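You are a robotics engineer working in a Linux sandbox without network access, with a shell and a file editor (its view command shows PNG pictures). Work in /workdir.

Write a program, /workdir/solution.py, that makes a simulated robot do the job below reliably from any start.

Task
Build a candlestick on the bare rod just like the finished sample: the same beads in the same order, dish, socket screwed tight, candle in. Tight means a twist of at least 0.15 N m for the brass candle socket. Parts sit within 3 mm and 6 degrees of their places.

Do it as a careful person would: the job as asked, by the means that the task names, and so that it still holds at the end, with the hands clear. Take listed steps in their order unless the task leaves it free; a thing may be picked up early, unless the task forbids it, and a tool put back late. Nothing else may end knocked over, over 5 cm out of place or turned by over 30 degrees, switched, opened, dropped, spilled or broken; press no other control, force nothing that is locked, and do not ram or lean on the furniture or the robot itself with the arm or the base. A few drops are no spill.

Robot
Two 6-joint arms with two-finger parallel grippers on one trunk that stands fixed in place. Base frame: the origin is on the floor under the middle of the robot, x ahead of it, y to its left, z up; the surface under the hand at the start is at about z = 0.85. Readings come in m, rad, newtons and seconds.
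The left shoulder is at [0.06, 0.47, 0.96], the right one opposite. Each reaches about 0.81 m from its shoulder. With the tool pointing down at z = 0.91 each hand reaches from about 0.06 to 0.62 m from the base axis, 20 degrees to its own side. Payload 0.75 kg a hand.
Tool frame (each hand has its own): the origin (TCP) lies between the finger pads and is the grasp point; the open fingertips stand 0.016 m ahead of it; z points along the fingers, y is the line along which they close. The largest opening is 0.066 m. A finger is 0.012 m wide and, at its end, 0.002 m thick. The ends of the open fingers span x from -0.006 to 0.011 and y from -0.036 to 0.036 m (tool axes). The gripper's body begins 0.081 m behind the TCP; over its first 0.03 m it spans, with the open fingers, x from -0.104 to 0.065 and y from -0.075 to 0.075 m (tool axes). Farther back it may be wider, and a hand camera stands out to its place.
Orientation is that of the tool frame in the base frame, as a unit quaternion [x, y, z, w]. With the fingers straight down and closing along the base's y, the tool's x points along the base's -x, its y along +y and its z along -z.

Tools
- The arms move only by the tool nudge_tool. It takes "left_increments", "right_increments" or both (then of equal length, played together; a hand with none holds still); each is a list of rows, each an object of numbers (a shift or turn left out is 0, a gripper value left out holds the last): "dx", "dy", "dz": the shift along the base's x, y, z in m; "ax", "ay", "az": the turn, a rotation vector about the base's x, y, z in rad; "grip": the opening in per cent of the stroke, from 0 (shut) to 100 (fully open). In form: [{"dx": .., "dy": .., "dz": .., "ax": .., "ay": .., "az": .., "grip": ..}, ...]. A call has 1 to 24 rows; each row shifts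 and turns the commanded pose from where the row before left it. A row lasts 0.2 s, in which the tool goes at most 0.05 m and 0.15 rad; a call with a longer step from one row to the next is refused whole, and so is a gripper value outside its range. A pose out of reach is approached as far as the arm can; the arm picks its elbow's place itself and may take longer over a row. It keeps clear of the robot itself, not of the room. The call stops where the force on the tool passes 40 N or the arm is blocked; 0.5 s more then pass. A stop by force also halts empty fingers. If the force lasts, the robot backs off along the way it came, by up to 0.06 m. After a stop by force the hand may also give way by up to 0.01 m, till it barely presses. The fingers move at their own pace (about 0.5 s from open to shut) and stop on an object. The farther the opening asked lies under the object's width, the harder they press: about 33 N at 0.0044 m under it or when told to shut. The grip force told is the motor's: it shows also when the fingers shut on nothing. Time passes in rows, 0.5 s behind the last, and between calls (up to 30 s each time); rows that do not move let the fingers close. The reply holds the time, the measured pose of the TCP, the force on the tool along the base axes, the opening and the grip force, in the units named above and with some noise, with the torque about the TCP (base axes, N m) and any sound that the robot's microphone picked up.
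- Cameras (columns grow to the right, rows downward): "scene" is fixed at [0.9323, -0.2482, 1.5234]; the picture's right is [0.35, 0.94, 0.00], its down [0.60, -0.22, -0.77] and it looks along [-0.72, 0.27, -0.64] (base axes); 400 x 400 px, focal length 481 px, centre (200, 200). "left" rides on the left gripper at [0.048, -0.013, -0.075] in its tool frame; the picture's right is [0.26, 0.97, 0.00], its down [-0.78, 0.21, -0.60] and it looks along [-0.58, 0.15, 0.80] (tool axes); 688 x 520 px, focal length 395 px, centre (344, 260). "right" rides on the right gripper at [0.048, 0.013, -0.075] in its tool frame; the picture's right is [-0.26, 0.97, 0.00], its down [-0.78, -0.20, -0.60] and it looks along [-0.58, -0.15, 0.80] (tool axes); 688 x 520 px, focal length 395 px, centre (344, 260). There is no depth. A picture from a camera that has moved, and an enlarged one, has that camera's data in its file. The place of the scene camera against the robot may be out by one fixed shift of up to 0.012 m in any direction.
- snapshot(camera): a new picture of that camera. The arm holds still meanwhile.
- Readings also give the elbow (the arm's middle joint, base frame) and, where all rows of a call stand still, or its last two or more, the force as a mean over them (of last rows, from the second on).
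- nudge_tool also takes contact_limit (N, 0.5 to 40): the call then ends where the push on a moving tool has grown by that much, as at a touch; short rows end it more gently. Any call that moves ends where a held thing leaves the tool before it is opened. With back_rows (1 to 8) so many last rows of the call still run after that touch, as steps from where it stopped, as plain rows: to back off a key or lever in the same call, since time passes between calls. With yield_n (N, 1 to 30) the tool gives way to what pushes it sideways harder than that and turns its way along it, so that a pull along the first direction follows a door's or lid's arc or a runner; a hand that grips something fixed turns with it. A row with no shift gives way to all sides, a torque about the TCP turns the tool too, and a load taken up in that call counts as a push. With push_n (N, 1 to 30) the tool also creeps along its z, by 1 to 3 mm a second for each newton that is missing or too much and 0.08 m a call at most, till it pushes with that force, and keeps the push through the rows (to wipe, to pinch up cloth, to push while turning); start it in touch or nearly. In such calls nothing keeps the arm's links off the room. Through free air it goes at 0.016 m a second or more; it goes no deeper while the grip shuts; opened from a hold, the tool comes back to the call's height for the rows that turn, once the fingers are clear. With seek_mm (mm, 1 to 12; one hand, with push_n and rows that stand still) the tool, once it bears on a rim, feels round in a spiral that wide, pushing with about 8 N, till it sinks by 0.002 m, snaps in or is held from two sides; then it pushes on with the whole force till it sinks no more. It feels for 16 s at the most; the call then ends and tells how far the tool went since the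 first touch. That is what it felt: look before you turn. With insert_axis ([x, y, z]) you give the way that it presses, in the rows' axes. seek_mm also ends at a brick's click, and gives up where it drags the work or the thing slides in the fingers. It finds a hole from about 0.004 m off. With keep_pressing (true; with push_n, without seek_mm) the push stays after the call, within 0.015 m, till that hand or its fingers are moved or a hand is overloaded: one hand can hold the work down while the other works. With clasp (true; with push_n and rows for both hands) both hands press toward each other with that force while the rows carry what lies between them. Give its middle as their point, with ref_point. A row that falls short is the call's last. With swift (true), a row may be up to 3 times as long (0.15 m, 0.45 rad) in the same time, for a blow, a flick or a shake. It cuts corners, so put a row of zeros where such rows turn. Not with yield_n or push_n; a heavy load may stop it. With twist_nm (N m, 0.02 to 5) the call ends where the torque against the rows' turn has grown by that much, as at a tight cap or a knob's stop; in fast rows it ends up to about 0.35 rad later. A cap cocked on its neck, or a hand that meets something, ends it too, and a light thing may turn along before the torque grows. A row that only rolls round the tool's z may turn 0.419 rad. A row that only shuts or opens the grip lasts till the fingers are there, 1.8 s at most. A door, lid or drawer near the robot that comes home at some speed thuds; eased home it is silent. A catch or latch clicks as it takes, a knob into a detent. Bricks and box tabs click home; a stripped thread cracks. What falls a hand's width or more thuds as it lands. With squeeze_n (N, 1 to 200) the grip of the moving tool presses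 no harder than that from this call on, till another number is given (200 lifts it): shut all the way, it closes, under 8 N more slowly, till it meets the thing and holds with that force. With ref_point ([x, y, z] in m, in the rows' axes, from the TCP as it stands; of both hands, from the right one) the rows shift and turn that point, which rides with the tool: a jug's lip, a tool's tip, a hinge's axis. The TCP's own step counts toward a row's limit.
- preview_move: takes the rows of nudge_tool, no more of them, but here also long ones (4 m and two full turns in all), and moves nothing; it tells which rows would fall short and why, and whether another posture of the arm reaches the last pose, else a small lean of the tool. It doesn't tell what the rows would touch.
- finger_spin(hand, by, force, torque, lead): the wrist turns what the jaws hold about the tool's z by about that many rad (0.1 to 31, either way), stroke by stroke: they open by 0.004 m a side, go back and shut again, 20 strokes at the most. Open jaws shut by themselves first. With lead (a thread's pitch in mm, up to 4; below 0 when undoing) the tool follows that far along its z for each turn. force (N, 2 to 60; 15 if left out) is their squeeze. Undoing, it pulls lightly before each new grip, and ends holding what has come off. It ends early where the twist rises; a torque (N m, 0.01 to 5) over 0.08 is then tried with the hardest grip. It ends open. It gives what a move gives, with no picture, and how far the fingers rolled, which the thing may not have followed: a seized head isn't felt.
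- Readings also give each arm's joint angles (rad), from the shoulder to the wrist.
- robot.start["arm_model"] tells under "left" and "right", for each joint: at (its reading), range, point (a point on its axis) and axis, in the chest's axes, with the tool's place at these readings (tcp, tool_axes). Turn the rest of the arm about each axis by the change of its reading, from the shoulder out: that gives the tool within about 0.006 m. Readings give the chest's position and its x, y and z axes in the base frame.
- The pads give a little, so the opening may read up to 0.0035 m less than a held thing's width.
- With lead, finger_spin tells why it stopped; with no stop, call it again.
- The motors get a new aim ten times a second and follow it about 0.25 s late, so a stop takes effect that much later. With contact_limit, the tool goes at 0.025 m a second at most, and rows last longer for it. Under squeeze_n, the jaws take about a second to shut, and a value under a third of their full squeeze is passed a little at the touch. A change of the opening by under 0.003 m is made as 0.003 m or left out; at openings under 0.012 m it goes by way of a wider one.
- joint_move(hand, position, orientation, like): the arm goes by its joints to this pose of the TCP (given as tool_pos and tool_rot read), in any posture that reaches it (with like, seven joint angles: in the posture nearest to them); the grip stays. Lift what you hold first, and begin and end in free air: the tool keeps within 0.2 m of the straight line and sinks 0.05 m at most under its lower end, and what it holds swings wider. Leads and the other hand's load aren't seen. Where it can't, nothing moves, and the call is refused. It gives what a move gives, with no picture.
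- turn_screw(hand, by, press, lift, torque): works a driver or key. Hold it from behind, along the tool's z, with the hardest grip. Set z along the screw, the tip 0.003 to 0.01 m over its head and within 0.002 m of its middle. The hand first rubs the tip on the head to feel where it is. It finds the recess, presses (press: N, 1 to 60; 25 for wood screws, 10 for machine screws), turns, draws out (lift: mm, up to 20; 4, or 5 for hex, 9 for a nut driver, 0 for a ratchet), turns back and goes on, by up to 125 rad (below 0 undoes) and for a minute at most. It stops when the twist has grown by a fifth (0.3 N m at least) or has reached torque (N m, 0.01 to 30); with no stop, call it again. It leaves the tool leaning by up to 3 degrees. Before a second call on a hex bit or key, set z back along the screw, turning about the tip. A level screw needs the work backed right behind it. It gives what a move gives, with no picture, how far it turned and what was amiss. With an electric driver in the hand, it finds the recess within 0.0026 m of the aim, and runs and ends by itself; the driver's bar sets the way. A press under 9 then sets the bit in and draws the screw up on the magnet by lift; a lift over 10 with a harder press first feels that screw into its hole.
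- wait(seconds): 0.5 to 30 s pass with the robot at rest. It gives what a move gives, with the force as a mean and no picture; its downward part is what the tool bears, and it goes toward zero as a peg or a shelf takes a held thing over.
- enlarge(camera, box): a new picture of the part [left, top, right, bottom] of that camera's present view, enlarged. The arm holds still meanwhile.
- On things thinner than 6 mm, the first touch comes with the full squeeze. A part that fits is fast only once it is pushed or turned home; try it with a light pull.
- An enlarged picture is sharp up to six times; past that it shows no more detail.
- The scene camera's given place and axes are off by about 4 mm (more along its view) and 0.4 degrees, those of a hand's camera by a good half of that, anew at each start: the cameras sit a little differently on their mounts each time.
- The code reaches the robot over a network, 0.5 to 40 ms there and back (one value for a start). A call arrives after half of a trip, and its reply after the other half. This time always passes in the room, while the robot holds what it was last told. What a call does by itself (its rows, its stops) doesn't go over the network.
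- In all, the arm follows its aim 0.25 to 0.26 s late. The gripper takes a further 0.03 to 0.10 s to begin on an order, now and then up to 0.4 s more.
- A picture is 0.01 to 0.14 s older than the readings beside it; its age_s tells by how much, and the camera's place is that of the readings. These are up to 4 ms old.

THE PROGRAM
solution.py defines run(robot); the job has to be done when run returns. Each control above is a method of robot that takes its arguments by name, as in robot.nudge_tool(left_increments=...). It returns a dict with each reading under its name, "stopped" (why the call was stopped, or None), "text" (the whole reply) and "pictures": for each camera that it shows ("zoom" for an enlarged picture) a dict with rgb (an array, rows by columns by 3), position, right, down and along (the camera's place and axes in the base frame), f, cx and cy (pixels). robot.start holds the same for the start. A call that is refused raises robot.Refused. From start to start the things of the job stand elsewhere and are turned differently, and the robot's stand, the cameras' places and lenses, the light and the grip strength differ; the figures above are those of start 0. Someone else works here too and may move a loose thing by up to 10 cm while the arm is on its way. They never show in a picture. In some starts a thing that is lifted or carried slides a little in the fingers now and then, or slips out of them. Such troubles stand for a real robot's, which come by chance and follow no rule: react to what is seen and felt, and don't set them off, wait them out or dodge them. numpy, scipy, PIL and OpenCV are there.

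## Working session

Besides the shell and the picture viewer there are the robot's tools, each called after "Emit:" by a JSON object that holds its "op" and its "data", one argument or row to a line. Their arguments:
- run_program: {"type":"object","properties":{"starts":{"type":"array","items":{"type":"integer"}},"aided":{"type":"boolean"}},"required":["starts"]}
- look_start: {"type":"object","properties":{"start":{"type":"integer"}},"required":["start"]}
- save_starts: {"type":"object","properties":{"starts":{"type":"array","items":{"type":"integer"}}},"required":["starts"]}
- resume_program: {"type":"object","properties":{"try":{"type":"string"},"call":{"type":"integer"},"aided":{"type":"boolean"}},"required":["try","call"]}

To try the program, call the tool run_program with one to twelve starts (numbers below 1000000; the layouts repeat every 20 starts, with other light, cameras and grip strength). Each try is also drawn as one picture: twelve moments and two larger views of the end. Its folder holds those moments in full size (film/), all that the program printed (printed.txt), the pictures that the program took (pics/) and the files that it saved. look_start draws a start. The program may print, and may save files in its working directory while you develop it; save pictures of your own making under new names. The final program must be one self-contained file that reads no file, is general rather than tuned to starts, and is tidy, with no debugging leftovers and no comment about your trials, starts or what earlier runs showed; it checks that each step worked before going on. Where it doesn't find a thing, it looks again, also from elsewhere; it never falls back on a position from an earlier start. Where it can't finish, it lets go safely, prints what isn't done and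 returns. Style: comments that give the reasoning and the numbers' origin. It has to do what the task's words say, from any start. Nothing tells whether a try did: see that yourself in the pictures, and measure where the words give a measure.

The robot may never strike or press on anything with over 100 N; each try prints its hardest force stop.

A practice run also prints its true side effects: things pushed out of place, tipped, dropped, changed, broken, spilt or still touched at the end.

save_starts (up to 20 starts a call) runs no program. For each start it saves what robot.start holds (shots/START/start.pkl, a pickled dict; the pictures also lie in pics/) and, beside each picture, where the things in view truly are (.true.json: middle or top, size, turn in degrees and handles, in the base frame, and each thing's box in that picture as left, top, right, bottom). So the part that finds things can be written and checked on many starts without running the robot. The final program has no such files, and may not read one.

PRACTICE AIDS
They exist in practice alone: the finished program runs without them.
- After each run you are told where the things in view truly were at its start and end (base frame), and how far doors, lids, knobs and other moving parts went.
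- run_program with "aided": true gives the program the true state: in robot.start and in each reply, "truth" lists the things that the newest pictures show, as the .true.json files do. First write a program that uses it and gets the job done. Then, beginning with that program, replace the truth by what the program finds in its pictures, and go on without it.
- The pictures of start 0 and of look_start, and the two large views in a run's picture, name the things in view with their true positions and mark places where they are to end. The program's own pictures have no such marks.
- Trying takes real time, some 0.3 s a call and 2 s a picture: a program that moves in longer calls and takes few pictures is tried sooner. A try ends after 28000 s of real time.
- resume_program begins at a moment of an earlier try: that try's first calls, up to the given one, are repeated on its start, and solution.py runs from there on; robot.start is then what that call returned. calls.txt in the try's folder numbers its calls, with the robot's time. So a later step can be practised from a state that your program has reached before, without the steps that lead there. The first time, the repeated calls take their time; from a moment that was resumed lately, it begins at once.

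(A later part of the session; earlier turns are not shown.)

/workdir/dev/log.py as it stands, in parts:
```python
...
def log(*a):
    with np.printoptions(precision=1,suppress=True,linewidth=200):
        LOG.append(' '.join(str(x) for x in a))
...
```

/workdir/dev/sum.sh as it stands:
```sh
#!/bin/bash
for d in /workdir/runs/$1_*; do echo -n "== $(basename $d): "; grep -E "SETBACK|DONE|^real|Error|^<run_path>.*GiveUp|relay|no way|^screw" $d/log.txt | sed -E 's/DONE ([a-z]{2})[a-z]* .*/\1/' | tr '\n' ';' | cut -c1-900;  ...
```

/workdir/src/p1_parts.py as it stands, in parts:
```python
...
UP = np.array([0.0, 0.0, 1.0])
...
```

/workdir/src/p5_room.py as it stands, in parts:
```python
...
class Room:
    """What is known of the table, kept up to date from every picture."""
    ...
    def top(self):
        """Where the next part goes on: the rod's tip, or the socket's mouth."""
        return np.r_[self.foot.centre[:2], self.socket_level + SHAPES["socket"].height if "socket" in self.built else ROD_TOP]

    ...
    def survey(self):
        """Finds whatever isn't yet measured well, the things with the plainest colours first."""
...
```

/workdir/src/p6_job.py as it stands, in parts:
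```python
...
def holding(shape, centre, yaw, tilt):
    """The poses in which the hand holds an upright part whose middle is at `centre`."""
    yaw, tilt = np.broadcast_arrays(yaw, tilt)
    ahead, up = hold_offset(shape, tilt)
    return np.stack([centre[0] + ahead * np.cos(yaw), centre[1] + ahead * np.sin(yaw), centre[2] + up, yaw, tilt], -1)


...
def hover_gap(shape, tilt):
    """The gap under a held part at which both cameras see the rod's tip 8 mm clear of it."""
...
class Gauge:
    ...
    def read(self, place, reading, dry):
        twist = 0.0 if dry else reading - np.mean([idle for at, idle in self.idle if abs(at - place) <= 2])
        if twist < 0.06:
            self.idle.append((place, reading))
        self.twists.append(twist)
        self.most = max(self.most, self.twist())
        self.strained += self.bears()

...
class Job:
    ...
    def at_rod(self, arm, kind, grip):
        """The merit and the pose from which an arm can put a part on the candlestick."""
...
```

```bash
cd /workdir; sed -n 1,380p src/p6_job.py
```

```text
# ----------------------------------------------------------------------------------------
# The job.
# ----------------------------------------------------------------------------------------

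# Out of the fixed camera's way, with the fingertips higher than the sample.
PARK = {"left": np.array([0.21, 0.36, 1.14, -0.4, 0]), "right": np.array([0.23, -0.38, 1.14, 0.4, 0])}
FINGER_FRONT = 0.0093           # the fingertips reach this far along the tool's x
SWINGS = np.arange(-1.35, 1.36, 0.15)       # yaws that are tried, against the arm's own heading
# A grip is named by the hand's tilt when the part is upright. The first suits best; more tilt
# reaches farther. A toppled part needs the hand nearly level, or has to be turned round first.
GRIPS = (0.6, 0.45, 0.3, 0.7, 0.8)
TOPPLED_GRIPS = (1.1, 1.25, 1.4, 1.55, 1.9, 2.2, -1.0, -1.3)
TIGHT = 0.15                    # N m, as the task asks
# Pressing keeps the foot from turning along, but uses up the fingers' hold, which is some 20 N.
RUNNING_PRESS, TIGHTENING_PRESS = 3, 6
BODY = 0.081                    # the gripper's body begins this far behind the TCP


def hold_offset(shape, tilt):
    """Where the TCP lies from an upright part's middle: ahead and up.

    The fingers meet a round part on an upright line, and cover most of it when their lowest
    corner lies on that line. They keep 1.8 mm over the table.
    """
    x = FINGER_FRONT * np.clip(tilt / 0.5, 0, 1)
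    lowest = TIP * np.cos(tilt) + FINGER_FRONT * np.maximum(np.sin(tilt), 0)
    return x * np.cos(tilt) - TIP * np.sin(tilt), lowest + max(0.0018, shape.grip - 0.007) - shape.height / 2


def holding(shape, centre, yaw, tilt):
    """The poses in which the hand holds an upright part whose middle is at `centre`."""
    yaw, tilt = np.broadcast_arrays(yaw, tilt)
    ahead, up = hold_offset(shape, tilt)
    return np.stack([centre[0] + ahead * np.cos(yaw), centre[1] + ahead * np.sin(yaw), centre[2] + up, yaw, tilt], -1)


def grasps(arm, thing, grip):
    """The poses in which an arm could take a thing off the table with this grip."""
    if thing.upright():
        return holding(thing.shape, thing.centre, arm.heading(thing.centre) + SWINGS, grip)
    poses = []
    for axis, sense in itertools.product([thing.axis, -thing.axis][:1 + thing.shape.reversible], (1, -1)):
        yaw, tilt = arm.facing(thing.centre, np.arctan2(sense * axis[1], sense * axis[0])), grip - sense * angle(axis, UP)
        middle = thing.centre + (thing.shape.grip - thing.shape.height / 2) * axis
        poses.append(np.r_[middle - tool_axes(yaw, tilt) @ [0.004, 0, TIP - 0.007], yaw, tilt])    # 7 mm past its axis
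    return np.array(poses)


def moved(poses, back=0.0, up=0.0, away=0.0):
    """Poses drawn back along the fingers, lifted, and drawn away on the level."""
    poses = np.array(poses, float)
    yaw, tilt = poses[..., 3], poses[..., 4]
    level = away + back * np.sin(tilt)
    poses[..., :3] += np.stack([-level * np.cos(yaw), -level * np.sin(yaw), up + back * np.cos(tilt)], -1)
    return poses


def place_and_axes(pose):
    return pose[:3], tool_axes(pose[3], pose[4])


def hover_gap(shape, tilt):
    """The gap under a held part at which both cameras see the rod's tip 8 mm clear of it."""
    ahead, up = hold_offset(shape, tilt)
    x, _, z = CAMERA_PLACE["left"]
    behind, above = x * np.cos(tilt) - z * np.sin(tilt) - ahead, up - x * np.sin(tilt) - z * np.cos(tilt)
    r, height = shape.profile.T
    hidden = np.max((above - height) * behind / (behind - r)) - above - shape.height / 2
    return 0.008 + max(hidden, np.max(0.85 * r - height) - shape.height / 2)    # the fixed camera looks down at 40 degrees


def at_socket(centre, yaw, tilt):
    """The poses for screwing: no table is in the way, so tilted fingers can reach up to 5 mm deeper."""
    return moved(holding(SHAPES["socket"], centre, yaw, tilt), away=-0.001 - 0.004 * min(tilt / 0.6, 1))


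def name_of(kind):
    return kind + " bead" if kind in BEADS else kind


def jaw_width(shape):
    """The opening in which a part has 10 mm on each side, as far as the hand opens."""
    return min(OPEN, 2 * shape.radius + 0.02)


def holds(arm, shape):
    """Whether the opening suits the part; it may read 3.5 mm less than the part's width."""
    return -0.005 < arm.width - 2 * shape.radius < 0.002


class Gauge:
    """Tells from the wrist's readings how hard the socket resists.

    A reading is good to 0.03 N m, and holds the joints' friction, which is the same at the
    same place of each stroke.
    """

    def __init__(self):
        self.idle = []          # place in the stroke and reading, while nothing resists
        self.twists = []        # of the present stroke
        self.most = 0.0
        self.strained = 0       # the steps for which it has resisted

    def read(self, place, reading, dry):
        twist = 0.0 if dry else reading - np.mean([idle for at, idle in self.idle if abs(at - place) <= 2])
        if twist < 0.06:
            self.idle.append((place, reading))
        self.twists.append(twist)
        self.most = max(self.most, self.twist())
        self.strained += self.bears()

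    def bears(self):
        return sum(self.twists[-2:]) > 2 * 0.1

    def twist(self):
        """The mean of the last three readings, or of the last two less their greater noise."""
        return max(sum(self.twists[-3:]) / 3, sum(self.twists[-2:]) / 2 - 0.025)

    def tight(self):
        """Over the twist asked for by three times the noise of that mean."""
        return self.twist() > TIGHT + 0.055


class Job:
    def __init__(self, robot):
        self.robot, self.room = robot, Room(robot)
        self.arms = self.room.arms
        self.parked = []
        self.to_do = ["beads", "dish", "socket", "candle"]
        self.failures = 0       # how often a held part has failed to go on
        self.doubts = []        # what has been done, but couldn't be confirmed

    # --- getting about

    def way_to(self, arm, goal):
        """Over the rod if possible, since the candlestick may be moved while the hand is on its way."""
        below = TIP + 0.01 if arm.load is None else 0.008 + np.max(-(arm.load.points() @ arm.R.T)[:, 2])
        for floor in (ROD_TOP + below, TABLE + 0.09):
            way = find_way(arm, arm.pose(), goal, cloud_of(arm), self.room.obstacles(), floor)
            if way is not None:
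                return way
            log("   no way over", floor)  #DEV
        raise Setback("there is no free way")

    def go(self, arm, goal):
        for other in self.arms:
            if other is not arm:
                self.park(other)
        way = self.way_to(arm, goal)
        self.parked = [other for other in self.parked if other is not arm]
        travel(arm, way)

    def park(self, arm):
        if arm not in self.parked:
            travel(arm, self.way_to(arm, PARK[arm.name]))
            self.parked.append(arm)

    def clear_view(self):
        """Nothing is known yet, so the hands rise over everything before they draw back."""
        for arm in self.arms:
            here = arm.pose()
            travel(arm, [here, np.r_[here[:2], 1.15, here[3:]], PARK[arm.name]])
        self.parked = list(self.arms)

    def free_poses(self, arm, z, swing, tilt):
        """Poses at a height with room all round; `swing` is the hand's yaw against the arm's."""
        places = grid(np.arange(0.16, 0.5, 0.02), np.arange(-0.44, 0.45, 0.02), [z])
        poses = np.c_[places, arm.heading(places) + swing, np.full(len(places), tilt)]
        poses = poses[reach_margin(arm, poses) > 0.015]
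        return poses[clearance(arm, poses, hand_points(OPEN), self.room.obstacles()) > 0.035]

    # --- looking

    def views(self):
        """Views of the table, ever more troublesome: the fixed camera's, then the hands' from above."""
        yield self.room.overview()
        for arm in self.arms:
            self.park(arm)
        yield self.room.overview()
        unseen = grid(np.arange(0.2, 0.65, 0.03), np.arange(-0.55, 0.56, 0.03), [TABLE])
        for arm, swing in itertools.product(self.arms, (0, 0.7, -0.7)):
            poses = self.free_poses(arm, SAMPLE_TOP + 0.035, swing, 0.15)
            if len(poses):
                seen, distance = arm.would_see(poses, unseen)
                best = np.argmax(np.sum(seen / distance, axis=1))
                unseen = unseen[~seen[best] | (distance[best] > 0.4)]
                self.go(arm, poses[best])
                yield arm.look()

    def find_foot(self, level, other):
        for view in self.views():
            foot = self.room.find_foot(view, level, other)
            if foot:
                return foot
        raise GiveUp("a candlestick can't be found")

    def survey(self):
        self.room.sample = self.find_foot(STACK_TOP, None)
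        self.room.foot = self.find_foot(FOOT_TOP, self.room.sample)
        self.room.survey()

    def locate(self, kind):
        """Finds where a part has got to: True on the candlestick, False on the table."""
        if any(self.room.shows_seated(arm.look(), kind) for arm in self.arms if arm not in self.parked):
            return True
        for view in self.views():
            if self.room.shows_seated(view, kind):
                return True
            if self.room.find_part(view, kind, fallen=True):
                return False
        raise GiveUp("the %s can't be found" % name_of(kind))

    def learn_errors(self, arm):
        """Looks at the beads from poses that differ in every joint, to find the arm's errors."""
        been = []
        for z, swing, tilt in ((1.08, 0, 0), (1.06, -0.7, 0.3), (0.98, -0.5, 0.6), (1.06, 0.1, 0.6),
                               (0.99, 0.7, 0.3), (0.98, 0.3, 0)):
            poses = self.free_poses(arm, z, swing, tilt)
            seen, distance = arm.would_see(poses, np.array([t.centre for t in self.room.things.values() if t.kind in BEADS]))
            merit = np.sqrt(np.sum(seen * np.minimum(1, 0.2 / distance), axis=1))
            for pose in been:
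                merit -= 0.5 * np.exp(-np.sum((poses - pose)[:, :2] ** 2, axis=1) / 0.1 ** 2)
            been.append(poses[np.argmax(merit)])
            self.go(arm, been[-1])
            fits = self.room.observe(arm.look(), BEADS)
            log("cal", arm.name, been[-1] * 1e3, len(fits), "miss", np.median(MISS.get(arm.name, 0)).round(2), arm.errors[:6] * 1e3)  #DEV
        arm.calibrated = self.room.scene.calibrated = True

    def read_order(self, foot):
        """The beads on a candlestick, read from the side by the nearer hand."""
        points = np.array([np.r_[foot.centre[:2], z] for z in np.linspace(FOOT_TOP, STACK_TOP, 8)])
        arm = min(self.arms, key=lambda arm: flat(arm.shoulder - foot.centre))
        for swing in (0, 0.4, -0.4):
            poses = np.vstack([self.free_poses(arm, z, swing, 0.65) for z in (0.98, 1.01)])
            seen, distance = arm.would_see(poses, points)
            self.go(arm, poses[np.argmax(seen.sum(axis=1) - 10 * np.abs(distance.mean(axis=1) - 0.22))])
            order = read_beads(arm.look(), foot.centre)
            log("order", order)  #DEV
            if order:
                return order
        raise Setback("the order of the beads can't be read")

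    # --- choosing arm and posture

    def best_pose(self, arm, stages, cloud, others, least_reach):
        """Of some moves, each given by its stages, the merit and first pose of that with the most room."""
        reach = np.min([reach_margin(arm, stage) for stage in stages], axis=0)
        gap = np.min([clearance(arm, stage, cloud, others) for stage in stages], axis=0)
        merit = np.minimum(gap / 0.015, 1) + 0.5 * np.minimum(reach / 0.03, 1) - 0.2 * np.abs(stages[0][:, 3] - arm.heading(stages[0]))
        merit[(gap < 0.003) | (reach < least_reach)] = -np.inf
        return merit.max(), stages[0][np.argmax(merit)]

    def at_table(self, arm, thing, grip):
        """The merit and the pose with which an arm can take a thing, or set it down."""
        poses = grasps(arm, thing, grip)
        poses = poses[(poses[:, 4] > -0.5) & (poses[:, 4] < 0.85)]      # else the gripper's body nears the table
        if not len(poses):
            return -np.inf, None
        stages = [moved(poses, back=back) for back in (0, 0.015, 0.03, 0.05)] + [moved(poses, up=0.04)]
        return self.best_pose(arm, stages, hand_points(jaw_width(thing.shape)), self.room.obstacles(without=thing), 0.006)

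    def at_rod(self, arm, kind, grip):
        """The merit and the pose from which an arm can put a part on the candlestick."""
        room, shape = self.room, SHAPES[kind]
        if not -0.1 < grip < 1.7:
            return -np.inf, None
        poses = holding(shape, room.top() + shape.height / 2 * UP, arm.heading(room.top()) + SWINGS, grip)
        low = moved(poses, up=-self.depth_for(kind, grip))
        stages = [moved(poses, up=hover_gap(shape, grip) + 0.005), low, moved(low, away=0.05)]
        return self.best_pose(arm, stages, hand_points(jaw_width(shape)), room.obstacles(without=room.foot), 0.01)

    def depth_for(self, kind, grip):
        """How far below the top the hand takes a part: to its seat, or till the rod nears the palm."""
        shape = SHAPES[kind]
        seat = self.room.top()[2] - self.room.seat(kind)[2] + shape.height / 2
        # A level hand has the rod beside its palm, but its camera hangs toward the table.
        palm = (BODY - 0.012) / np.cos(grip) if grip < 0.9 else 0.05
        return min(seat, palm + hold_offset(shape, grip)[1] + shape.height / 2)

    def best_carry(self, thing, at_goal):
        """The merit, arm, grip and first pose of the best way to take a thing to a goal."""
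        ways = []
        for arm, grip in itertools.product(self.arms, GRIPS if thing.upright() else GRIPS + TOPPLED_GRIPS):
            merit, pose = self.at_table(arm, thing, grip)
            if merit > -np.inf:
                merit += at_goal(arm, grip) - abs(grip - GRIPS[0])
            ways.append((merit, arm, grip, pose))
        return max(ways, key=lambda way: way[0])

    def free_places(self, kind, upright):
        """Where a part could be put down: between the places at which things have stood, central ones first."""
        shape = SHAPES[kind]
        places = grid(np.arange(0.2, 0.6, 0.025), np.arange(-0.4, 0.4, 0.025), [TABLE + 0.005])
        places = places[[cv2.pointPolygonTest(self.room.ground, tuple(place[:2]), True) > 0.005 for place in places]]
        room_needed = 0.025 + (shape.radius if upright else np.hypot(*shape.profile.T).max())
        places = places[gap_to(places[:, None], self.room.obstacles(without=self.room.things.get(kind))) > room_needed]
        return [Thing(kind, np.r_[x, y, shape.rest(axis)], axis) for x, y, _ in sorted(places, key=lambda p: abs(p[1]) + 0.5 * p[0])
                for axis in ([UP] if upright else toppled_axes(shape)[:12:2])]

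    def relay(self, kind):
        """Puts a part where an arm that reaches the candlestick can take it."""
        thing = self.room.things.pop(kind)
        at_rod = {(arm, grip): self.at_rod(arm, kind, grip)[0] for arm in self.arms for grip in GRIPS + TOPPLED_GRIPS}
        options = []
        for place in self.free_places(kind, thing.upright()):
            second = self.best_carry(place, lambda *way: at_rod[way])[0]
            if second > -np.inf:
                first = self.best_carry(thing, lambda arm, grip: self.at_table(arm, place, grip)[0])
                options += [(first[0] + second, place, first)] * (first[0] > -np.inf)
            if len(options) == 12:
                break
        self.room.things[kind] = thing
        if not options:
            raise GiveUp("no hand can bring the %s to the rod" % name_of(kind))
        _, place, (_, arm, grip, pose) = max(options, key=lambda option: option[0])
        log("relay", kind, place.centre * 1e3)  #DEV
        self.pick_up(arm, kind, grip, pose)
        self.set_down(arm, place, self.at_table(arm, place, grip)[1])

    # --- picking up and setting down

    def reach_to(self, arm, pose, near):
        """Moves straight to a pose, and makes sure that nothing has held the hand back."""
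        arm.straight(*place_and_axes(pose), step=0.008)
        arm.settle(*place_and_axes(pose), near=near, height=near)
        if np.linalg.norm(arm.p - pose[:3]) > near + 0.003:
            raise Setback("something is in the hand's way")

    def pick_up(self, arm, kind, grip, planned):
        thing, shape = self.room.things[kind], SHAPES[kind]
        self.go(arm, moved(planned, back=0.05))
        fits = self.room.observe(arm.look(), LOOSE)
        log("pick", kind, arm.name, "yaw %.2f tilt %.2f" % tuple(planned[3:]), thing.centre * 1e3, kind in fits and ((fits[kind].centre - thing.centre) * 1e3, round(fits[kind].merit, 2)), len(fits), "miss", np.median(MISS[arm.name]).round(2))  #DEV
        if kind not in fits:
            del self.room.things[kind]
        if self.room.things.get(kind) is not thing:
            raise Setback("it isn't where it was")
        if self.room.check() > 0.008 or self.room.things.get(kind) is not thing:
            raise Setback("things have been moved")
        arm.grip(jaw_width(shape))
        goal = min(grasps(arm, thing, grip), key=lambda pose: np.abs(pose - planned)[3:].sum())
        for back, near in ((0.03, 0.002), (0.006, 0.0015), (0, 0.001)):
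            self.reach_to(arm, moved(goal, back=back), near)
        arm.grip(0, squeeze_n=15)
        arm.rest()
        log("   width %.1f" % (arm.width * 1e3), "of %.1f" % (shape.radius * 2e3), (arm.p - goal[:3]) * 1e3)  #DEV
        del self.room.things[kind]
        if not holds(arm, shape):
            raise Setback("the fingers missed it")
        arm.load = Thing(kind, arm.R.T @ (thing.centre - arm.p) * [1, 0, 1], tool_axes(0, grip).T @ UP)
        arm.straight(arm.p + 0.04 * UP, step=0.01)

    def fetch(self, kind):
        """Takes a part from the table; returns the arm that holds it."""
        for _ in range(2):
            merit, arm, grip, pose = self.best_carry(self.room.things[kind], lambda arm, grip: self.at_rod(arm, kind, grip)[0])
            if merit > -np.inf:
                self.pick_up(arm, kind, grip, pose)
                return arm
            self.relay(kind)
        raise Setback("it is out of reach")

    def set_down(self, arm, place, pose):
        self.go(arm, moved(pose, up=0.04))
        with contextlib.suppress(Setback):      # if it can't be seen, it is as it was taken
            self.see_load(arm)
        axis = place.axis * np.sign(place.axis @ arm.R @ arm.load.axis)
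        for gap in (0.015, 0.004):
            self.carry(arm, place.centre + gap * UP, axis, near=0.002)
        arm.sink(arm.p[2] - self.carrying(arm, place.centre, axis)[0][2] + 0.001)
        self.room.things[place.kind] = Thing(place.kind, np.r_[(arm.p + arm.R @ arm.load.centre)[:2], place.centre[2]], place.axis)
        self.let_go(arm, back=0.05)

    def put_away(self, arm):
        """Sets the load down wherever there is most room for it."""
        grip = arm.grip_tilt()
        options = [(*self.at_table(arm, place, grip), place) for place in self.free_places(arm.load.kind, -0.5 < grip < 0.85)]
        merit, pose, place = max(options, key=lambda option: option[0], default=(-np.inf, None, None))
```

```bash
cd /workdir; sed -n 381,720p src/p6_job.py; cat src/p7_run.py; cat dev/log.py dev/rec.py dev/p1.py dev/d4.py dev/fake.py
```

```text
        if merit == -np.inf:
            raise Setback("there is no room to put it down")
        self.set_down(arm, place, pose)

    def let_go(self, arm, **retreat):
        arm.grip(jaw_width(arm.load.shape))
        arm.load = None
        arm.straight(*place_and_axes(moved(arm.pose(), **retreat)), step=0.01)

    # --- putting on the rod

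    def fit_load(self, arm, view, shift=0.006, lean=0.12):
        """The held part's pose in a view. The fingers hide none of it from their own camera."""
        if view.camera is arm:
            view.free[:] = 1
        return fit_part(view, arm.load.kind, arm.p + arm.R @ arm.load.centre, arm.R @ arm.load.axis, shift, lean, shift)

    def see_load(self, arm):
        """Measures how the part sits in the fingers; returns the view and the fit."""
        view = arm.look()
        if not holds(arm, arm.load.shape):
            raise Setback("it has slipped out")
        fit = self.fit_load(arm, view)
        if fit.support < 0.7:       # it may have slid or swung farther
            fit = max(fit, self.fit_load(arm, view, 0.015, 0.4), key=lambda fit: fit.support)
        log("   load sup %.2f" % fit.support, (arm.R.T @ (fit.centre - arm.p) - arm.load.centre) * 1e3, "lean %.3f" % angle(arm.R.T @ fit.axis, arm.load.axis))  #DEV
        if fit.support < 0.5:
            raise Setback("it can't be made out in the fingers")
        arm.load.centre, arm.load.axis = arm.R.T @ (fit.centre - arm.p), arm.R.T @ fit.axis
        return view, fit

    def aim(self, arm):
        """Measures the held part against the candlestick's top, and returns where that is for this arm.

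        Each camera sees both, so its own errors drop out; one supplies the depth that the other lacks.
        """
        room, load = self.room, arm.load
        view, part = self.see_load(arm)
        view.block(arm.p + load.points() @ arm.R.T, 3)
        pairs = [(part, room.fit_top(view, room.top()))]
        top = pairs[0][1].centre if pairs[0][1].support > 0.55 else room.top()
        view = room.hide_arms(room.scene.look_at(column(*top[:2], 0.03, part.centre[2] + 0.03, FOOT_TOP)))
        part = self.fit_load(arm, view, 0.002, 0.03)
        view.block(arm.p + load.points() @ arm.R.T, 3)
        pairs.append((part, room.fit_top(view, top)))
        for a, b in pairs: log("   part sup %.2f seen %.2f" % (a.support, a.seen), "top sup %.2f seen %.2f" % (b.support, b.seen), (b.centre - room.top()) * 1e3, np.sqrt(np.diag(b.doubt))[:3] * 1e3, "d", (a.centre - b.centre) * 1e3)  #DEV
        held = pairs[0][0].centre
        pairs = [(a, b) for a, b in pairs if min(a.support, b.support) > 0.55 and b.seen > 0.25]
        if not pairs:
            raise Lost("the candlestick isn't where it was")
        # Where it was last seen counts too, as good to 2 mm: the candle hides the socket from the hand.
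        top = held - fuse([a.centre - b.centre for a, b in pairs] + [held - room.top()],
                          [(a.doubt + b.doubt)[:3, :3] for a, b in pairs] + [0.002 ** 2 * np.eye(3)])
        log("   top", (top - room.top()) * 1e3)  #DEV
        room.foot.centre[:2] = top[:2]
        return top

    def carrying(self, arm, centre, axis=UP):
        """The tool's pose at which its load has this middle and axis."""
        R = turn(np.cross(arm.R @ arm.load.axis, axis)) @ arm.R
        return centre - R @ arm.load.centre, R

    def carry(self, arm, centre, axis=UP, near=None):
        """Brings the load's middle straight to a place; returns how far it stays above."""
        p, R = self.carrying(arm, centre, axis)
        arm.straight(p, R, step=0.004)
        if near:
            arm.settle(p, R, near=near, height=near)
        if not holds(arm, arm.load.shape):
            raise Setback("it has slipped out")
        return arm.p[2] - p[2]

    def enter(self, arm, touching, depth):
        """Lowers the load from just over the place at which it touches; tells whether it goes in.

        The joints stick and slip by a millimetre or two. A part that comes down beside its
        hole rests there lightly, and drops in as it is slid toward the middle.
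        """
        for gap in (0.016, 0.007):
            self.carry(arm, touching + gap * UP)
        p, R = self.carrying(arm, touching)
        miss = arm.line_up(p, R)
        log("   lined up %.2f" % (miss * 1e3), (arm.p - p) * 1e3)  #DEV
        for step in range(6):
            if step % 2:
                arm.adjust((p - arm.p) * [1, 1, 0], np.zeros(3), upright=0.1, shoulder=False)
            else:
                arm.sink(np.clip(arm.p[2] - p[2], 0, 0.02) + (0.005 if step == 0 else 0.003))
            log("   enter", step, (arm.p - p) * 1e3)  #DEV
            if arm.p[2] < p[2] - depth:
                return True
        return False

    def lower(self, arm, touching, last):
        """Takes a load that has gone in down to the depth `last`, or till it sticks; returns its depth."""
        for depth in np.linspace(0.005, last, int((last - 0.005) / 0.018) + 2)[1:]:
            lag = self.carry(arm, touching - depth * UP)
            log("   depth %.0f lag %.1f" % (depth * 1e3, lag * 1e3), arm.force)  #DEV
            if lag > 0.008:
                break
        return depth - lag

    def mount(self, arm):
        """Puts the load on the rod, or into the socket, and lets go."""
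        room, shape, kind, grip = self.room, arm.load.shape, arm.load.kind, arm.grip_tilt()
        half, gap = shape.height / 2 * UP, hover_gap(shape, grip) * UP
        merit, pose = self.at_rod(arm, kind, grip)
        if merit == -np.inf:
            self.put_away(arm)
            raise Setback("this hand doesn't reach the rod")
        self.go(arm, pose)
        # If two tries fail, the cameras err: it feels about, first along their line of sight.
        for aside in ((0, 0), (0, 0), (1, 0), (-1, 0), (0, 1), (0, -1)):
            self.carry(arm, room.top() + half + gap, near=0.003)
            touching = self.aim(arm) + half + about(2, pose[3]) @ np.r_[aside, 0] * 0.0025
            if self.enter(arm, touching, 0.0025 if kind == "socket" else 0.003):
                break
        else:
            raise Setback("it doesn't go on")
        # It would have sunk just as well if the candlestick had been taken from under it.
        if flat(room.follow_foot(room.overview(), room.foot, room.level(), room.sample).centre - room.foot.centre) > 0.008:
            raise Lost("the candlestick has been moved")
        if kind == "socket":
            self.start_thread(arm, touching)
        elif self.lower(arm, touching, self.depth_for(kind, grip) - 0.002) < 0.005:
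            raise Setback("it sticks")
        if kind == "candle":
            arm.sink(0.004)
            arm.press(7)
            log("   candle", (arm.p + arm.R @ arm.load.centre - touching) * 1e3, arm.force)  #DEV
            arm.press(0)
        self.let_go(arm, away=0.05)

    # --- screwing

    def swing_range(self, arm, centre, tilt):
        """How far to either side of the arm's own heading the hand can go round the socket."""
        ends, cloud = [], hand_points(jaw_width(SHAPES["socket"]))
        for side in (1, -1):
            swings = side * np.arange(0, 1.45, 0.1)
            poses = at_socket(centre, arm.heading(centre) + swings, tilt)
            free = (reach_margin(arm, poses) > 0.015) & (clearance(arm, poses, cloud, self.room.obstacles(self.room.foot)) > 0.02)
            ends.append(swings[max(np.cumprod(free).sum() - 1, 0)])
        return ends

    def go_round(self, arm, centre, tilt, swing):
        """Takes the open hand round the socket's axis."""
        turned = wrap(arm.heading(centre) + swing - arm.pose()[3])
        poses = at_socket(centre, arm.pose()[3] + np.linspace(0, turned, int(abs(turned) / 0.14) + 2)[1:], tilt)
        arm.through(poses[:, :3], tool_axes(poses[:, 3], poses[:, 4]))

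    def stroke(self, arm, centre, angle):
        """The joint angles, 0.1 rad apart, that turn the hand clockwise about an upright axis.

        They are played as they are. Steering by the readings would fight the thread, and
        tip or lift the candlestick.
        """
        R = about(2, -0.1 * np.arange(round(angle / 0.1) + 1))
        return np.unwrap(arm.read_joints(centre + R @ (arm.p - centre), R @ arm.R), axis=0)

    def start_thread(self, arm, touching):
        """A first part of a turn, so that the socket is caught before it is let go."""
        centre = arm.p + arm.R @ arm.load.centre
        angle = arm.pose()[3] - arm.heading(centre) - self.swing_range(arm, centre, arm.pose()[4])[1]
        plan = self.stroke(arm, centre, max(angle, 0.1))
        arm.press(RUNNING_PRESS)
        arm.follow(plan[1:] - plan[0], 0.003)
        depth = touching[2] - self.see_load(arm)[1].centre[2]       # it may have slid in the fingers instead
        log("   socket depth %.1f" % (depth * 1e3), "turned %.1f" % angle, arm.force)  #DEV
        arm.press(0)
        if depth < 0.002:
            raise Setback("the thread doesn't take")
        self.room.socket_level = SOCKET_LOOSE

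    def see_socket(self, arm, guess):
        view = arm.look()
        fit = max((fit_part(view, "socket", guess, UP, (off, off, off / 2), 0.006, 1.5 * off) for off in (0.003, 0.008)),
                  key=lambda fit: fit.support)
        log("  socket sup %.2f seen %.2f" % (fit.support, fit.seen), (fit.centre - guess) * 1e3, fit.centre * 1e3)  #DEV
        if fit.support < 0.55:
            raise Lost("the socket isn't where it was")
        self.room.foot.centre[:2] = fit.centre[:2]
        self.room.socket_level = np.clip(fit.centre[2] - SHAPES["socket"].height / 2, SOCKET_HOME, SOCKET_LOOSE)
        return fit.centre

    def turn_socket(self, arm, centre, angle, gauge, dry):
        """One stroke, in steps, till the socket is tight or the fingers slide down it."""
        plan, at, height = self.stroke(arm, centre, angle), 0, arm.p[2]
        gauge.twists = []
        row = []  #DEV
        while at < len(plan) - 1 and not gauge.tight():
            force = 0 if dry else TIGHTENING_PRESS if gauge.strained else RUNNING_PRESS
            if force != arm.push:
                arm.press(force)
            to = min(at + (2 if gauge.strained else 3), len(plan) - 1)
            arm.follow(plan[at + 1:to + 1] - plan[at], 0.003)
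            at = to
            gauge.read(at, arm.twist, dry)
            row.append((100 * (arm.twist if dry else gauge.twists[-1]), arm.force[2], self.robot.truth.get("foot", {}).get("tilt", -1)))  #DEV
            if gauge.bears(): self.st("  bears %.3f" % gauge.twists[-1], arm, centre, arm.pose()[4])  #DEV
            if not dry and arm.p[2] < height - 0.005:
                break
        log("  twist/Fz/tilt", " | ".join(" ".join("%.0f" % x for x in c) for c in zip(*row)))  #DEV
        self.st("  end", arm, centre, arm.pose()[4])  #DEV

    def screw(self):
        """Runs the socket down stroke by stroke, till it has resisted hard enough in two of them."""
        shape, centre = SHAPES["socket"], self.room.seat("socket")
        postures = [(arm, tilt, self.swing_range(arm, centre, tilt)) for arm in self.arms for tilt in np.arange(0, 0.8, 0.15)]
        arm, tilt, (first, last) = max(postures, key=lambda posture: np.ptp(posture[2]) - 1.5 * posture[1])
        log("screw", arm.name, "tilt %.2f" % tilt, "%.1f %.1f" % (first, last))  #DEV
        if first - last < 0.4:
            raise GiveUp("no hand can turn the socket")
        retreat = {"away": 0.04} if tilt > 0.4 else {"back": 0.04}
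        self.go(arm, moved(at_socket(centre, arm.heading(centre), tilt), **retreat))
        arm.grip(jaw_width(shape))
        centre = self.see_socket(arm, centre)
        self.reach_to(arm, at_socket(centre, arm.heading(centre), tilt), 0.002)

        gauge, proofs = Gauge(), 0
        self.go_round(arm, centre, tilt, first)
        self.turn_socket(arm, centre, first - last, gauge, dry=True)    # open fingers show the joints' own friction
        for _ in range(int(60 / (first - last))):       # six turns are 38 rad; the rest is for slip
            self.go_round(arm, centre, tilt, first)
            centre = self.see_socket(arm, centre)
            arm.settle(*place_and_axes(at_socket(centre, arm.heading(centre) + first, tilt)), near=0.001, height=0.0015)
            arm.grip(0, squeeze_n=200)
            if not holds(arm, shape):
                raise Setback("the fingers missed the socket")
            in_hand = arm.R.T @ (centre - arm.p)
            self.turn_socket(arm, centre, first - last, gauge, dry=False)
            centre = np.r_[(arm.p + arm.R @ in_hand)[:2], centre[2]]
            arm.press(0)
            arm.grip(jaw_width(shape))
            proofs += gauge.tight()
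            # Even a soft seat is tight after 4 rad; beyond that the foot or the fingers are slipping.
            if proofs == 2 or gauge.strained > 30:
                break
        self.see_socket(arm, centre)
        arm.straight(*place_and_axes(moved(arm.pose(), **retreat)), step=0.01)
        log("SCREWED proofs %d most %.3f strained %d level %.1f" % (proofs, gauge.most, gauge.strained, (self.room.socket_level - SOCKET_HOME) * 1e3))  #DEV
        if self.room.socket_level > SOCKET_HOME + 0.0018:
            raise Setback("the socket doesn't go down")
        self.room.socket_level = SOCKET_HOME
        if gauge.most < TIGHT + 0.03:
            self.doubts.append("the socket may not be tight: it took only %.2f N m" % gauge.most)

    # --- the steps, and what to do when one fails

    def holder(self):
        return next((arm for arm in self.arms if arm.load), None)

    def back_off(self, arm):
        """Gets a hand clear from wherever a setback has left it."""
        arm.rest()
        if arm.push:
            arm.press(0)
        at_rod = flat(arm.p - self.room.foot.centre) < 0.035 if self.room.foot else False
        if arm.load and holds(arm, arm.load.shape):
            lowest = np.min((arm.p + arm.load.points() @ arm.R.T)[:, 2])
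            lift = (self.room.top()[2] if at_rod else TABLE + 0.02) + 0.015 - lowest
            if lift > 0:
                arm.straight(arm.p + lift * UP, step=0.005)
            return
        arm.load = None
        arm.grip(min(OPEN, arm.width + 0.02) if arm.width > 0.005 else 0.04)
        if at_rod or arm.p[2] < TABLE + 0.05:
            level = at_rod and (arm.pose()[4] > 0.4 or arm.p[2] < ROD_TOP)
            arm.straight(*place_and_axes(moved(arm.pose(), **{"away" if level else "back": 0.05})), step=0.01)

    def clear_hands(self):
        for arm in self.arms:
            for _ in range(3 * (arm not in self.parked)):
                with contextlib.suppress(Setback):
                    self.back_off(arm)
                    break

    def persist(self, step, *arguments, tries=3):
        """Does a step, and begins it anew after a setback."""
        lost = False
        for _ in range(tries):
            try:
                if lost:
                    self.room.foot = self.find_foot(self.room.level(), self.room.sample)
                return step(*arguments)
            except Setback as setback:
                log("SETBACK", step.__name__, arguments[:1], setback, self.robot.n)  #DEV
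                reason, lost = str(setback), isinstance(setback, Lost)
                self.clear_hands()
        raise GiveUp(reason)

    def put_on(self, kind):
        """Brings a part to its place from wherever it is, and sees that it sits there."""
        room = self.room
        room.check()
        if self.holder():
            self.failures += 1
            if self.failures % 3 == 0:          # a new grip may do better
                self.put_away(self.holder())
        if self.holder() or kind in room.things or not self.locate(kind):
            room.built = [other for other in room.built if other != kind]
            self.mount(self.holder() or self.fetch(kind))
            if not self.locate(kind):
                raise Setback("it has fallen off")
        if kind not in room.built:
            room.built.append(kind)
        if kind == "socket":
            self.screw()
        log("DONE", kind, self.robot.n, self.robot.clock)  #DEV

    def build(self):
        self.persist(self.clear_view)
        self.persist(self.survey)
        for arm in self.arms[::-1]:
            self.persist(self.learn_errors, arm)
        self.persist(self.survey)
        self.to_do = self.persist(self.read_order, self.room.sample) + self.to_do[1:]
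        for kind in self.to_do:                 # a part that isn't known can't be kept clear of
            if kind not in self.room.things:
                self.persist(self.locate, kind)
        while self.to_do:
            self.persist(self.put_on, self.to_do[0], tries=10)
            self.to_do.pop(0)

    def wind_up(self):
        """Puts down what is still held, and takes the hands out of the way."""
        with contextlib.suppress(GiveUp):
            if self.holder():
                self.persist(self.put_away, self.holder())
            for arm in self.arms:
                self.persist(self.park, arm)


def run(robot):
    job = Job(robot)
    try:
        job.build()
    except Exception as reason:         # whatever has gone wrong, the hands have to come clear
        import traceback; log(traceback.format_exc())  #DEV
        print("Stopped: %s. Not done: %s." % (reason, ", ".join(map(name_of, job.to_do))))
        job.clear_hands()
    job.wind_up()
    for doubt in job.doubts:
        print("Not confirmed: %s." % doubt)


# ---- development only
LOG=[]
def log(*a):
    with np.printoptions(precision=1,suppress=True,linewidth=200):
        LOG.append(' '.join(str(x) for x in a))
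MISS={}
def log_misses(camera,own,miss):
    MISS[getattr(camera,'name','scene')]=np.linalg.norm(miss,axis=1)
def _st(self,n,a,centre,tilt):
    T=self.robot.truth; s,f=T.get('socket'),T.get('foot')
    e=a.p-at_socket(centre,a.pose()[3],tilt)[:3]
    log(n,e*1e3,'Fz %.0f T %.2f w %.1f'%(a.force[2],a.twist,a.width*1e3),*(() if s is None else (s['centre'],f['yaw'],f['tilt'],(s['yaw']-f['yaw'])%360)))
Job.st=_st


# ---- development only: records every call
import pickle as _pk
class Rec:
    def __init__(s,r):
        s._r=r; s.start=r.start; s.Refused=r.Refused; s.log=[]; s.truth={}; s.n=0; s._t(r.start); s.clock=0
    def _t(s,r):
        K={'teal':'teal','yellow':'yellow','green':'green','blue':'blue ball','purple':'purple','red':'red ring','pink':'pink','black':'black disc','orange':'orange','dish':'drip dish','socket':'socket','candle':'cream candle','foot':'candlestick foot','sample':'sample','block':'candle block'}
        for t in r.get('truth') or []:
            for k,n in K.items():
                if n in t['name'] and 'centre' in t: s.truth[k]=t
            if 'cup' in t['name']: s.truth['cup%d'%round(t['centre'][1]*20)]=t
    def __getattr__(s,name):
        f=getattr(s._r,name)
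        def g(**k):
            r=f(**k); s._t(r); s.n+=1; s.clock=r.get('clock',s.clock)
            d={a:b for a,b in r.items() if a!='pictures'}; d.update(call=name,args=k,n=s.n)
            if r.get('pictures'): d['pics']={c:{a:b for a,b in p.items() if a!='rgb'} for c,p in r['pictures'].items()}
            s.log.append(d); return r
        return g
    def save(s,**k): _pk.dump(dict(log=s.log,start=s.start,**k),open('log.pkl','wb'))
def _register():
    import sys,types
    m=types.ModuleType('sol'); m.__dict__.update(globals()); sys.modules['sol']=m
    for v in list(globals().values()):
        if isinstance(v,type) and v.__module__==__name__: v.__module__='sol'
def checkpoint(job,name):
    _register()
    class P(_pk.Pickler):
        def persistent_id(s,o): return 'robot' if isinstance(o,Rec) else None
    with open('ckpt_%s.pkl'%name,'wb') as f: P(f).dump((job,job.robot.n,job.robot.truth))
    log('CHECKPOINT',name,'call',job.robot.n)
def restore(robot,path):
    _register()
    class U(_pk.Unpickler):
        def persistent_load(s,o): return robot
    job,robot.n,t=U(open(path,'rb')).load(); robot.truth={**t,**robot.truth}
    return job
# offline: planning over the 20 layouts
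exec(open('/workdir/dev/fake.py').read())
exec(open('/workdir/dev/l1.py').read().split('if __name__')[0])
import sys
for s in (range(20) if len(sys.argv)<2 else map(int,sys.argv[1:])):
    T,cups=layout(s); job=Job(Fake(s)); room=job.room; t0=time.time(); LOG.clear()
    for k,t in T.items():
        c=np.array(t['centre'])
        if k in('foot','sample'): setattr(room,k,Thing('foot',np.r_[c[:2],TABLE+.012]))
        else: room.things[k]=Thing(k,c)
    room.cups=[Thing('cup',c['centre']) for c in cups]
    room.ground=cv2.convexHull(np.float32([t.centre[:2] for t in [*room.things.values(),room.foot,room.sample]]))
    o='%2d'%s
    for k in ['teal','yellow','purple','pink','black','orange','green','dish','socket','candle']:
        if k not in room.things: o+=' ?'+k; room.built.append(k); continue
        th=room.things[k]; m,arm,tilt,yaw=job.best_carry(th,lambda a,t:job.at_rod(a,k,t)[0])
        if m==-np.inf: o+=' %s:RELAY'%k[:2]
        else:
            o+=' %s:%s%.2g/%.1f'%(k[:2],arm.name[0],tilt,m)
            sh=th.shape; g=holding(sh,th.centre,yaw,tilt)
            hov=holding(sh,room.top()+(sh.height/2+hover_gap(sh,tilt)+.005)*UP,job.at_rod(arm,k,tilt)[1],tilt)
            def setp(p): arm.p,arm.R=place_and_axes(p); arm.width=jaw_width(sh)
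            n=len(LOG)
            try:
                setp(PARK[arm.name]); job.way_to(arm,moved(g,back=.05))
                setp(moved(hov,away=.05,up=-.1)); job.way_to(arm,moved(g,back=.05))
                setp(g); arm.width=2*sh.radius; arm.load=Thing(k,arm.R.T@(th.centre-arm.p),arm.R.T@UP); arm.p=arm.p+.04*UP; del room.things[k]
                job.way_to(arm,hov)
            except Setback:
                o+='(NOWAY)'; print(arm.pose()*1e3,hov*1e3,room.sample.centre*1e3,room.foot.centre*1e3,arm.load is not None,clearance(arm,np.array([arm.pose(),hov,moved(g,back=.05)]),cloud_of(arm),room.obstacles())*1e3,reach_margin(arm,np.array([arm.pose(),hov,moved(g,back=.05)]))*1e3,[clearance(arm,moved(arm.pose(),up=u),cloud_of(arm),room.obstacles())[0].round(3) for u in np.arange(0,.2,.03)])
            arm.load=None
            if len(LOG)>n: o+='(low%d)'%(len(LOG)-n)
        room.things.pop(k,None); room.built.append(k)
        if k=='socket':
            c=room.seat('socket'); P=[(a,t,job.swing_range(a,c,t)) for a in job.arms for t in np.arange(0,.8,.15)]
            a,t,r=max(P,key=lambda p:np.ptp(p[2])-1.5*p[1]); o+=' SCREW %s %.2f %.1f %.1f'%(a.name[0],t,*r)
    print(o,'%.0fs'%(time.time()-t0),flush=True)
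exec(open('/workdir/dev/fake.py').read())
import sys
for s in (MOS+list(range(20)) if len(sys.argv)<2 else map(int,sys.argv[1:])):
    T=shot_truth(s); rb=Fake(s); room=Room(rb); t0=time.time(); LOG.clear()
    room.survey(); o='%2d'%s
    F=dict(room.things,foot=room.foot,sample=room.sample)
    for k in LOOSE+('foot','sample','block'):
        if F.get(k) is None: o+=' MISS-'+k
        elif k in T and flat(F[k].centre-T[k])>0.025: o+=' WRONG-%s(%.0f)'%(k,1e3*flat(F[k].centre-T[k]))
    th=[]
    for c in('scene','left','right'): th+=json.load(open(f'/workdir/shots/{s%20}/pics/000_{c}.true.json'))['things']

    o+=' cups '+' '.join('%.0f,%.0f'%tuple(1e3*c.centre[:2]) for c in sorted(room.cups,key=lambda c:c.centre[1]))
    print(o,'zooms',rb.n,'%.1fs'%(time.time()-t0))
    if len(sys.argv)>1: print('\n'.join(LOG))
exec(open('/workdir/dev/dv.py').read())
np.set_printoptions(precision=2,suppress=True,linewidth=220)
import time
class Fake:
    """scene pictures from a start picture, zooms cut from a 3x mosaic where there is one"""
    def __init__(s,n):
        f=f'/workdir/runs/010_start{n}/mosaic.pkl'; s.n=0
        if os.path.exists(f):
            M=pickle.load(open(f,'rb')); s.start=M['start']; big=M['pic']['rgb'].astype(np.float32); sm=s.start['pictures']['scene']['rgb']
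            up=cv2.resize(sm,(1200,1200)).astype(np.float32)
            for y in(0,400,800):
                for x in(0,400,800):
                    t=big[y:y+400,x:x+400]; t*=np.median((up[y:y+400,x:x+400]+1)/(t+1))
            s.big=np.clip(big,0,255).astype(np.uint8)
        else:
            s.start=pickle.load(open(f'/workdir/shots/{n}/start.pkl','rb')); s.big=cv2.resize(s.start['pictures']['scene']['rgb'],(1200,1200),interpolation=cv2.INTER_CUBIC)
    def snapshot(s,camera): return {'pictures':{camera:s.start['pictures'][camera]}}
    def enlarge(s,camera,box):
        s.n+=1; p=s.start['pictures']['scene']; k=400/(box[2]-box[0])
        M=np.array([[3/k,0,box[0]*3+1.5/k-.5],[0,3/k,box[1]*3+1.5/k-.5]])
        return {'pictures':{'zoom':dict(p,rgb=cv2.warpAffine(s.big,M,(400,400),flags=cv2.INTER_CUBIC|cv2.WARP_INVERSE_MAP),f=p['f']*k,cx=(p['cx']-box[0])*k,cy=(p['cy']-box[1])*k)}}
MOS=[20,21,27,28,29,34,35,36,38,39]
```

```bash
cd /workdir; cat dev/dv.py | head -30; cat dev/l1.py; python3 - <<'E'
import re
s=open('dev/p1.py').read()
s=s.replace("m,arm,tilt,yaw=job.best_carry","m,arm,tilt,g=job.best_carry").replace("sh=th.shape; g=holding(sh,th.centre,yaw,tilt)","sh=th.shape")
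s=s.replace("hov=holding(sh,room.top()+(sh.height/2+hover_gap(sh,tilt)+.005)*UP,job.at_rod(arm,k,tilt)[1],tilt)","hov=job.at_rod(arm,k,tilt)[1]")
open('dev/p1.py','w').write(s)
s=open('dev/d4.py').read()
s=s.replace("room=Room(rb)","job=Job(rb); room=job.room; job.parked=list(job.arms)").replace("room.survey();","job.survey();")
open('dev/d4.py','w').write(s)
open('dev/sum.sh','w').write('''#!/bin/bash
for d in /workdir/runs/$1_*; do echo -n "== $(basename $d): "; grep -E "SETBACK|DONE|^real|Error|^<run_path>.*GiveUp|relay|no way|^screw|SCREWED" $d/log.txt | sed -E 's/DONE ([a-z]{2})[a-z]* .*/\\1/; s/SETBACK put_on/SB/' | tr '\\n' ';' | cut -c1-1100; echo; grep -E "Stopped|Not conf|EXC" $d/printed.txt; done
''')
E
nproc; (time python3 dev/d4.py) 2>&1 | tail -40
```

```text
import sys,glob,json,pickle,os
import numpy as np,cv2
np.set_printoptions(precision=1,suppress=True,linewidth=220)
for _f in sorted(glob.glob('/workdir/src/p*.py')): exec(compile(open(_f).read(),_f,'exec'))
exec(open('/workdir/dev/log.py').read())
def load(f):
    p={k:(np.array(v) if isinstance(v,list) else v) for k,v in json.load(open(f[:-4]+'.json')).items()}
    p['rgb']=cv2.imread(f)[...,::-1].copy(); return p
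def nview(p,white):
    R=Rotation.from_matrix(np.c_[p['right'],p['down'],p['along']]).as_matrix()
    v=View(p,white,np.array(p['position']),R); v.img=p['rgb'].copy(); return v
def draw(v,kind,c,a,col=(255,0,0),img=None):
    X,N,S=model_edges(v,SHAPES[kind] if isinstance(kind,str) else kind,c,a,True)
    for u in v.project(X): cv2.circle(v.img if img is None else img,tuple(np.clip(u*16,-1e6,1e6).astype(int)),14,col,-1,cv2.LINE_AA,4)
def sheet(ims,cols,w,name='/workdir/dev/m.png',labels=None):
    ims=[cv2.resize(i,(w,int(i.shape[0]*w/i.shape[1])),interpolation=cv2.INTER_AREA if i.shape[1]>w else cv2.INTER_CUBIC) for i in ims]
    h=max(i.shape[0] for i in ims); m=np.zeros((h*((len(ims)+cols-1)//cols),w*cols,3),np.uint8)
    for k,i in enumerate(ims):
        if labels: cv2.putText(i,str(labels[k]),(3,13),0,0.45,(0,0,0),3); cv2.putText(i,str(labels[k]),(3,13),0,0.45,(255,255,0),1)
        m[h*(k//cols):h*(k//cols)+i.shape[0],w*(k%cols):w*(k%cols+1)]=i
    cv2.imwrite(name,m[...,::-1])
KEY={'teal':'teal','yellow':'yellow','green':'green','blue':'blue ball','purple':'purple','red':'red ring','pink':'pink','black':'black disc','orange':'orange','dish':'drip dish','socket':'socket','candle':'cream candle','foot':'candlestick foot','sample':'sample','block':'candle block'}
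def truth_of(things):
    T={}
    for t in things:
        for k,n in KEY.items():
            if n in t['name'] and 'centre' in t: T[k]=np.array(t['centre'])
    return T
def shot_truth(s):
    th=[]
import json,glob,numpy as np
import cv2
K={'teal':'teal','yellow':'yellow','green':'green','blue':'blue ball','purple':'purple','red':'red ring','pink':'pink','black':'black disc','orange':'orange','dish':'drip dish','socket':'socket','candle':'cream candle','foot':'candlestick foot','sample':'sample','block':'candle block'}
def layout(s):
    T={};cups={}
    for f in glob.glob('/workdir/shots/%d/pics/*.true.json'%s):
        j=json.load(open(f)); j=j['things'] if isinstance(j,dict) and 'things' in j else j
        for t in j:
            for k,n in K.items():
                if n in t['name'] and 'centre' in t: T[k]=t
            if 'cup' in t['name'] and 'centre' in t: cups[tuple(t['centre'])]=t
    return T,list(cups.values())
if __name__=='__main__':
    ims=[]
    for s in range(20):
        T,cups=layout(s); f=np.array(T['foot']['centre'][:2])
        d=[np.hypot(*(f-[.06,y])) for y in(.47,-.47)]
        print(s,f,np.round(d,3),'sample %.3f'%np.hypot(*(f-T['sample']['centre'][:2])),'socket',T['socket']['centre'][:2],'candle',T['candle']['centre'][:2],'minx %.3f'%min(t['centre'][0]-t['size'][0]/2 for t in T.values()))
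        im=np.full((250,400,3),255,np.uint8); P=lambda c:(int(200-c[1]*400),int(250-(c[0]-.05)*400))
        col={'teal':(160,160,0),'yellow':(0,220,240),'green':(0,180,0),'blue':(255,80,0),'purple':(200,0,140),'red':(0,0,255),'pink':(200,150,255),'black':(0,0,0),'orange':(0,140,255),'dish':(160,160,160),'socket':(0,110,150),'candle':(170,220,230),'foot':(110,110,110),'sample':(200,200,220),'block':(90,150,190)}
        for k,t in T.items():
            if k in col: cv2.circle(im,P(t['centre']),int(t['size'][0]*200),col[k],-1)
        for t in cups: cv2.circle(im,P(t['centre']),15,(60,100,150),1)
        for y in(.47,-.47):
            for r in(.48,.52): cv2.circle(im,P((.06,y)),int(r*400),(200,200,200),1)
        cv2.putText(im,str(s),(5,20),0,.7,(0,0,0),2); cv2.rectangle(im,(0,0),(399,249),(0,0,0)); ims.append(im)
    cv2.imwrite('/workdir/dev/m.png',np.vstack([np.hstack(ims[i:i+4]) for i in range(0,20,4)]))
2
20 cups 543,-4 533,94 543,188 534,276 zooms 14 1.5s
21 cups 542,49 533,145 546,240 534,336 zooms 14 1.4s
27 cups 589,-98 577,-3 591,92 578,192 zooms 14 1.3s
28 cups 599,-50 586,46 596,145 zooms 14 1.4s
29 cups 549,59 539,150 547,251 zooms 14 1.5s
34 cups 603,46 591,142 606,235 594,334 zooms 15 1.6s
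35 cups 553,-43 541,52 550,148 543,228 zooms 14 1.6s
36 cups 597,-43 586,54 595,147 zooms 16 1.4s
38 cups 596,-47 584,49 594,143 584,232 zooms 16 1.4s
39 cups 555,-47 543,50 553,148 544,241 zooms 16 1.4s
 0 MISS-candle cups 545,6 536,101 547,197 zooms 22 1.5s
 1 cups 549,55 539,152 551,249 zooms 25 1.6s
 2 MISS-orange cups 538,15 526,110 538,210 zooms 30 1.8s
 3 cups 646,-93 636,-3 648,99 639,198 zooms 20 1.8s
 4 cups 548,-44 540,54 547,150 zooms 28 1.6s
 5 cups 598,-53 588,41 596,135 zooms 25 1.7s
 6 cups 659,51 651,143 661,242 650,332 zooms 23 2.1s
 7 cups 593,-95 583,0 598,96 592,194 zooms 27 1.6s
 8 cups 598,-54 586,43 597,139 584,238 zooms 24 1.6s
 9 cups 542,56 529,146 539,244 530,342 zooms 23 1.5s
10 cups 544,1 533,99 544,195 zooms 23 1.6s
11 cups 599,42 588,138 598,227 589,322 zooms 23 1.7s
12 cups 559,-53 545,45 556,143 548,232 zooms 21 1.7s
13 MISS-yellow MISS-dish cups 551,-96 539,-3 550,94 zooms 25 1.8s
14 cups 598,56 587,151 599,249 589,347 zooms 24 1.6s
15 cups 551,-48 539,47 549,145 534,240 zooms 28 1.7s
16 MISS-yellow cups 597,-51 586,41 597,136 zooms 25 1.8s
17 cups 600,49 595,142 605,240 zooms 23 1.8s
18 cups 596,-51 585,44 595,141 586,221 zooms 25 1.8s
19 cups 547,-48 541,48 554,146 542,243 zooms 22 1.6s

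real	0m52.418s
user	0m53.414s
sys	0m2.305s
```

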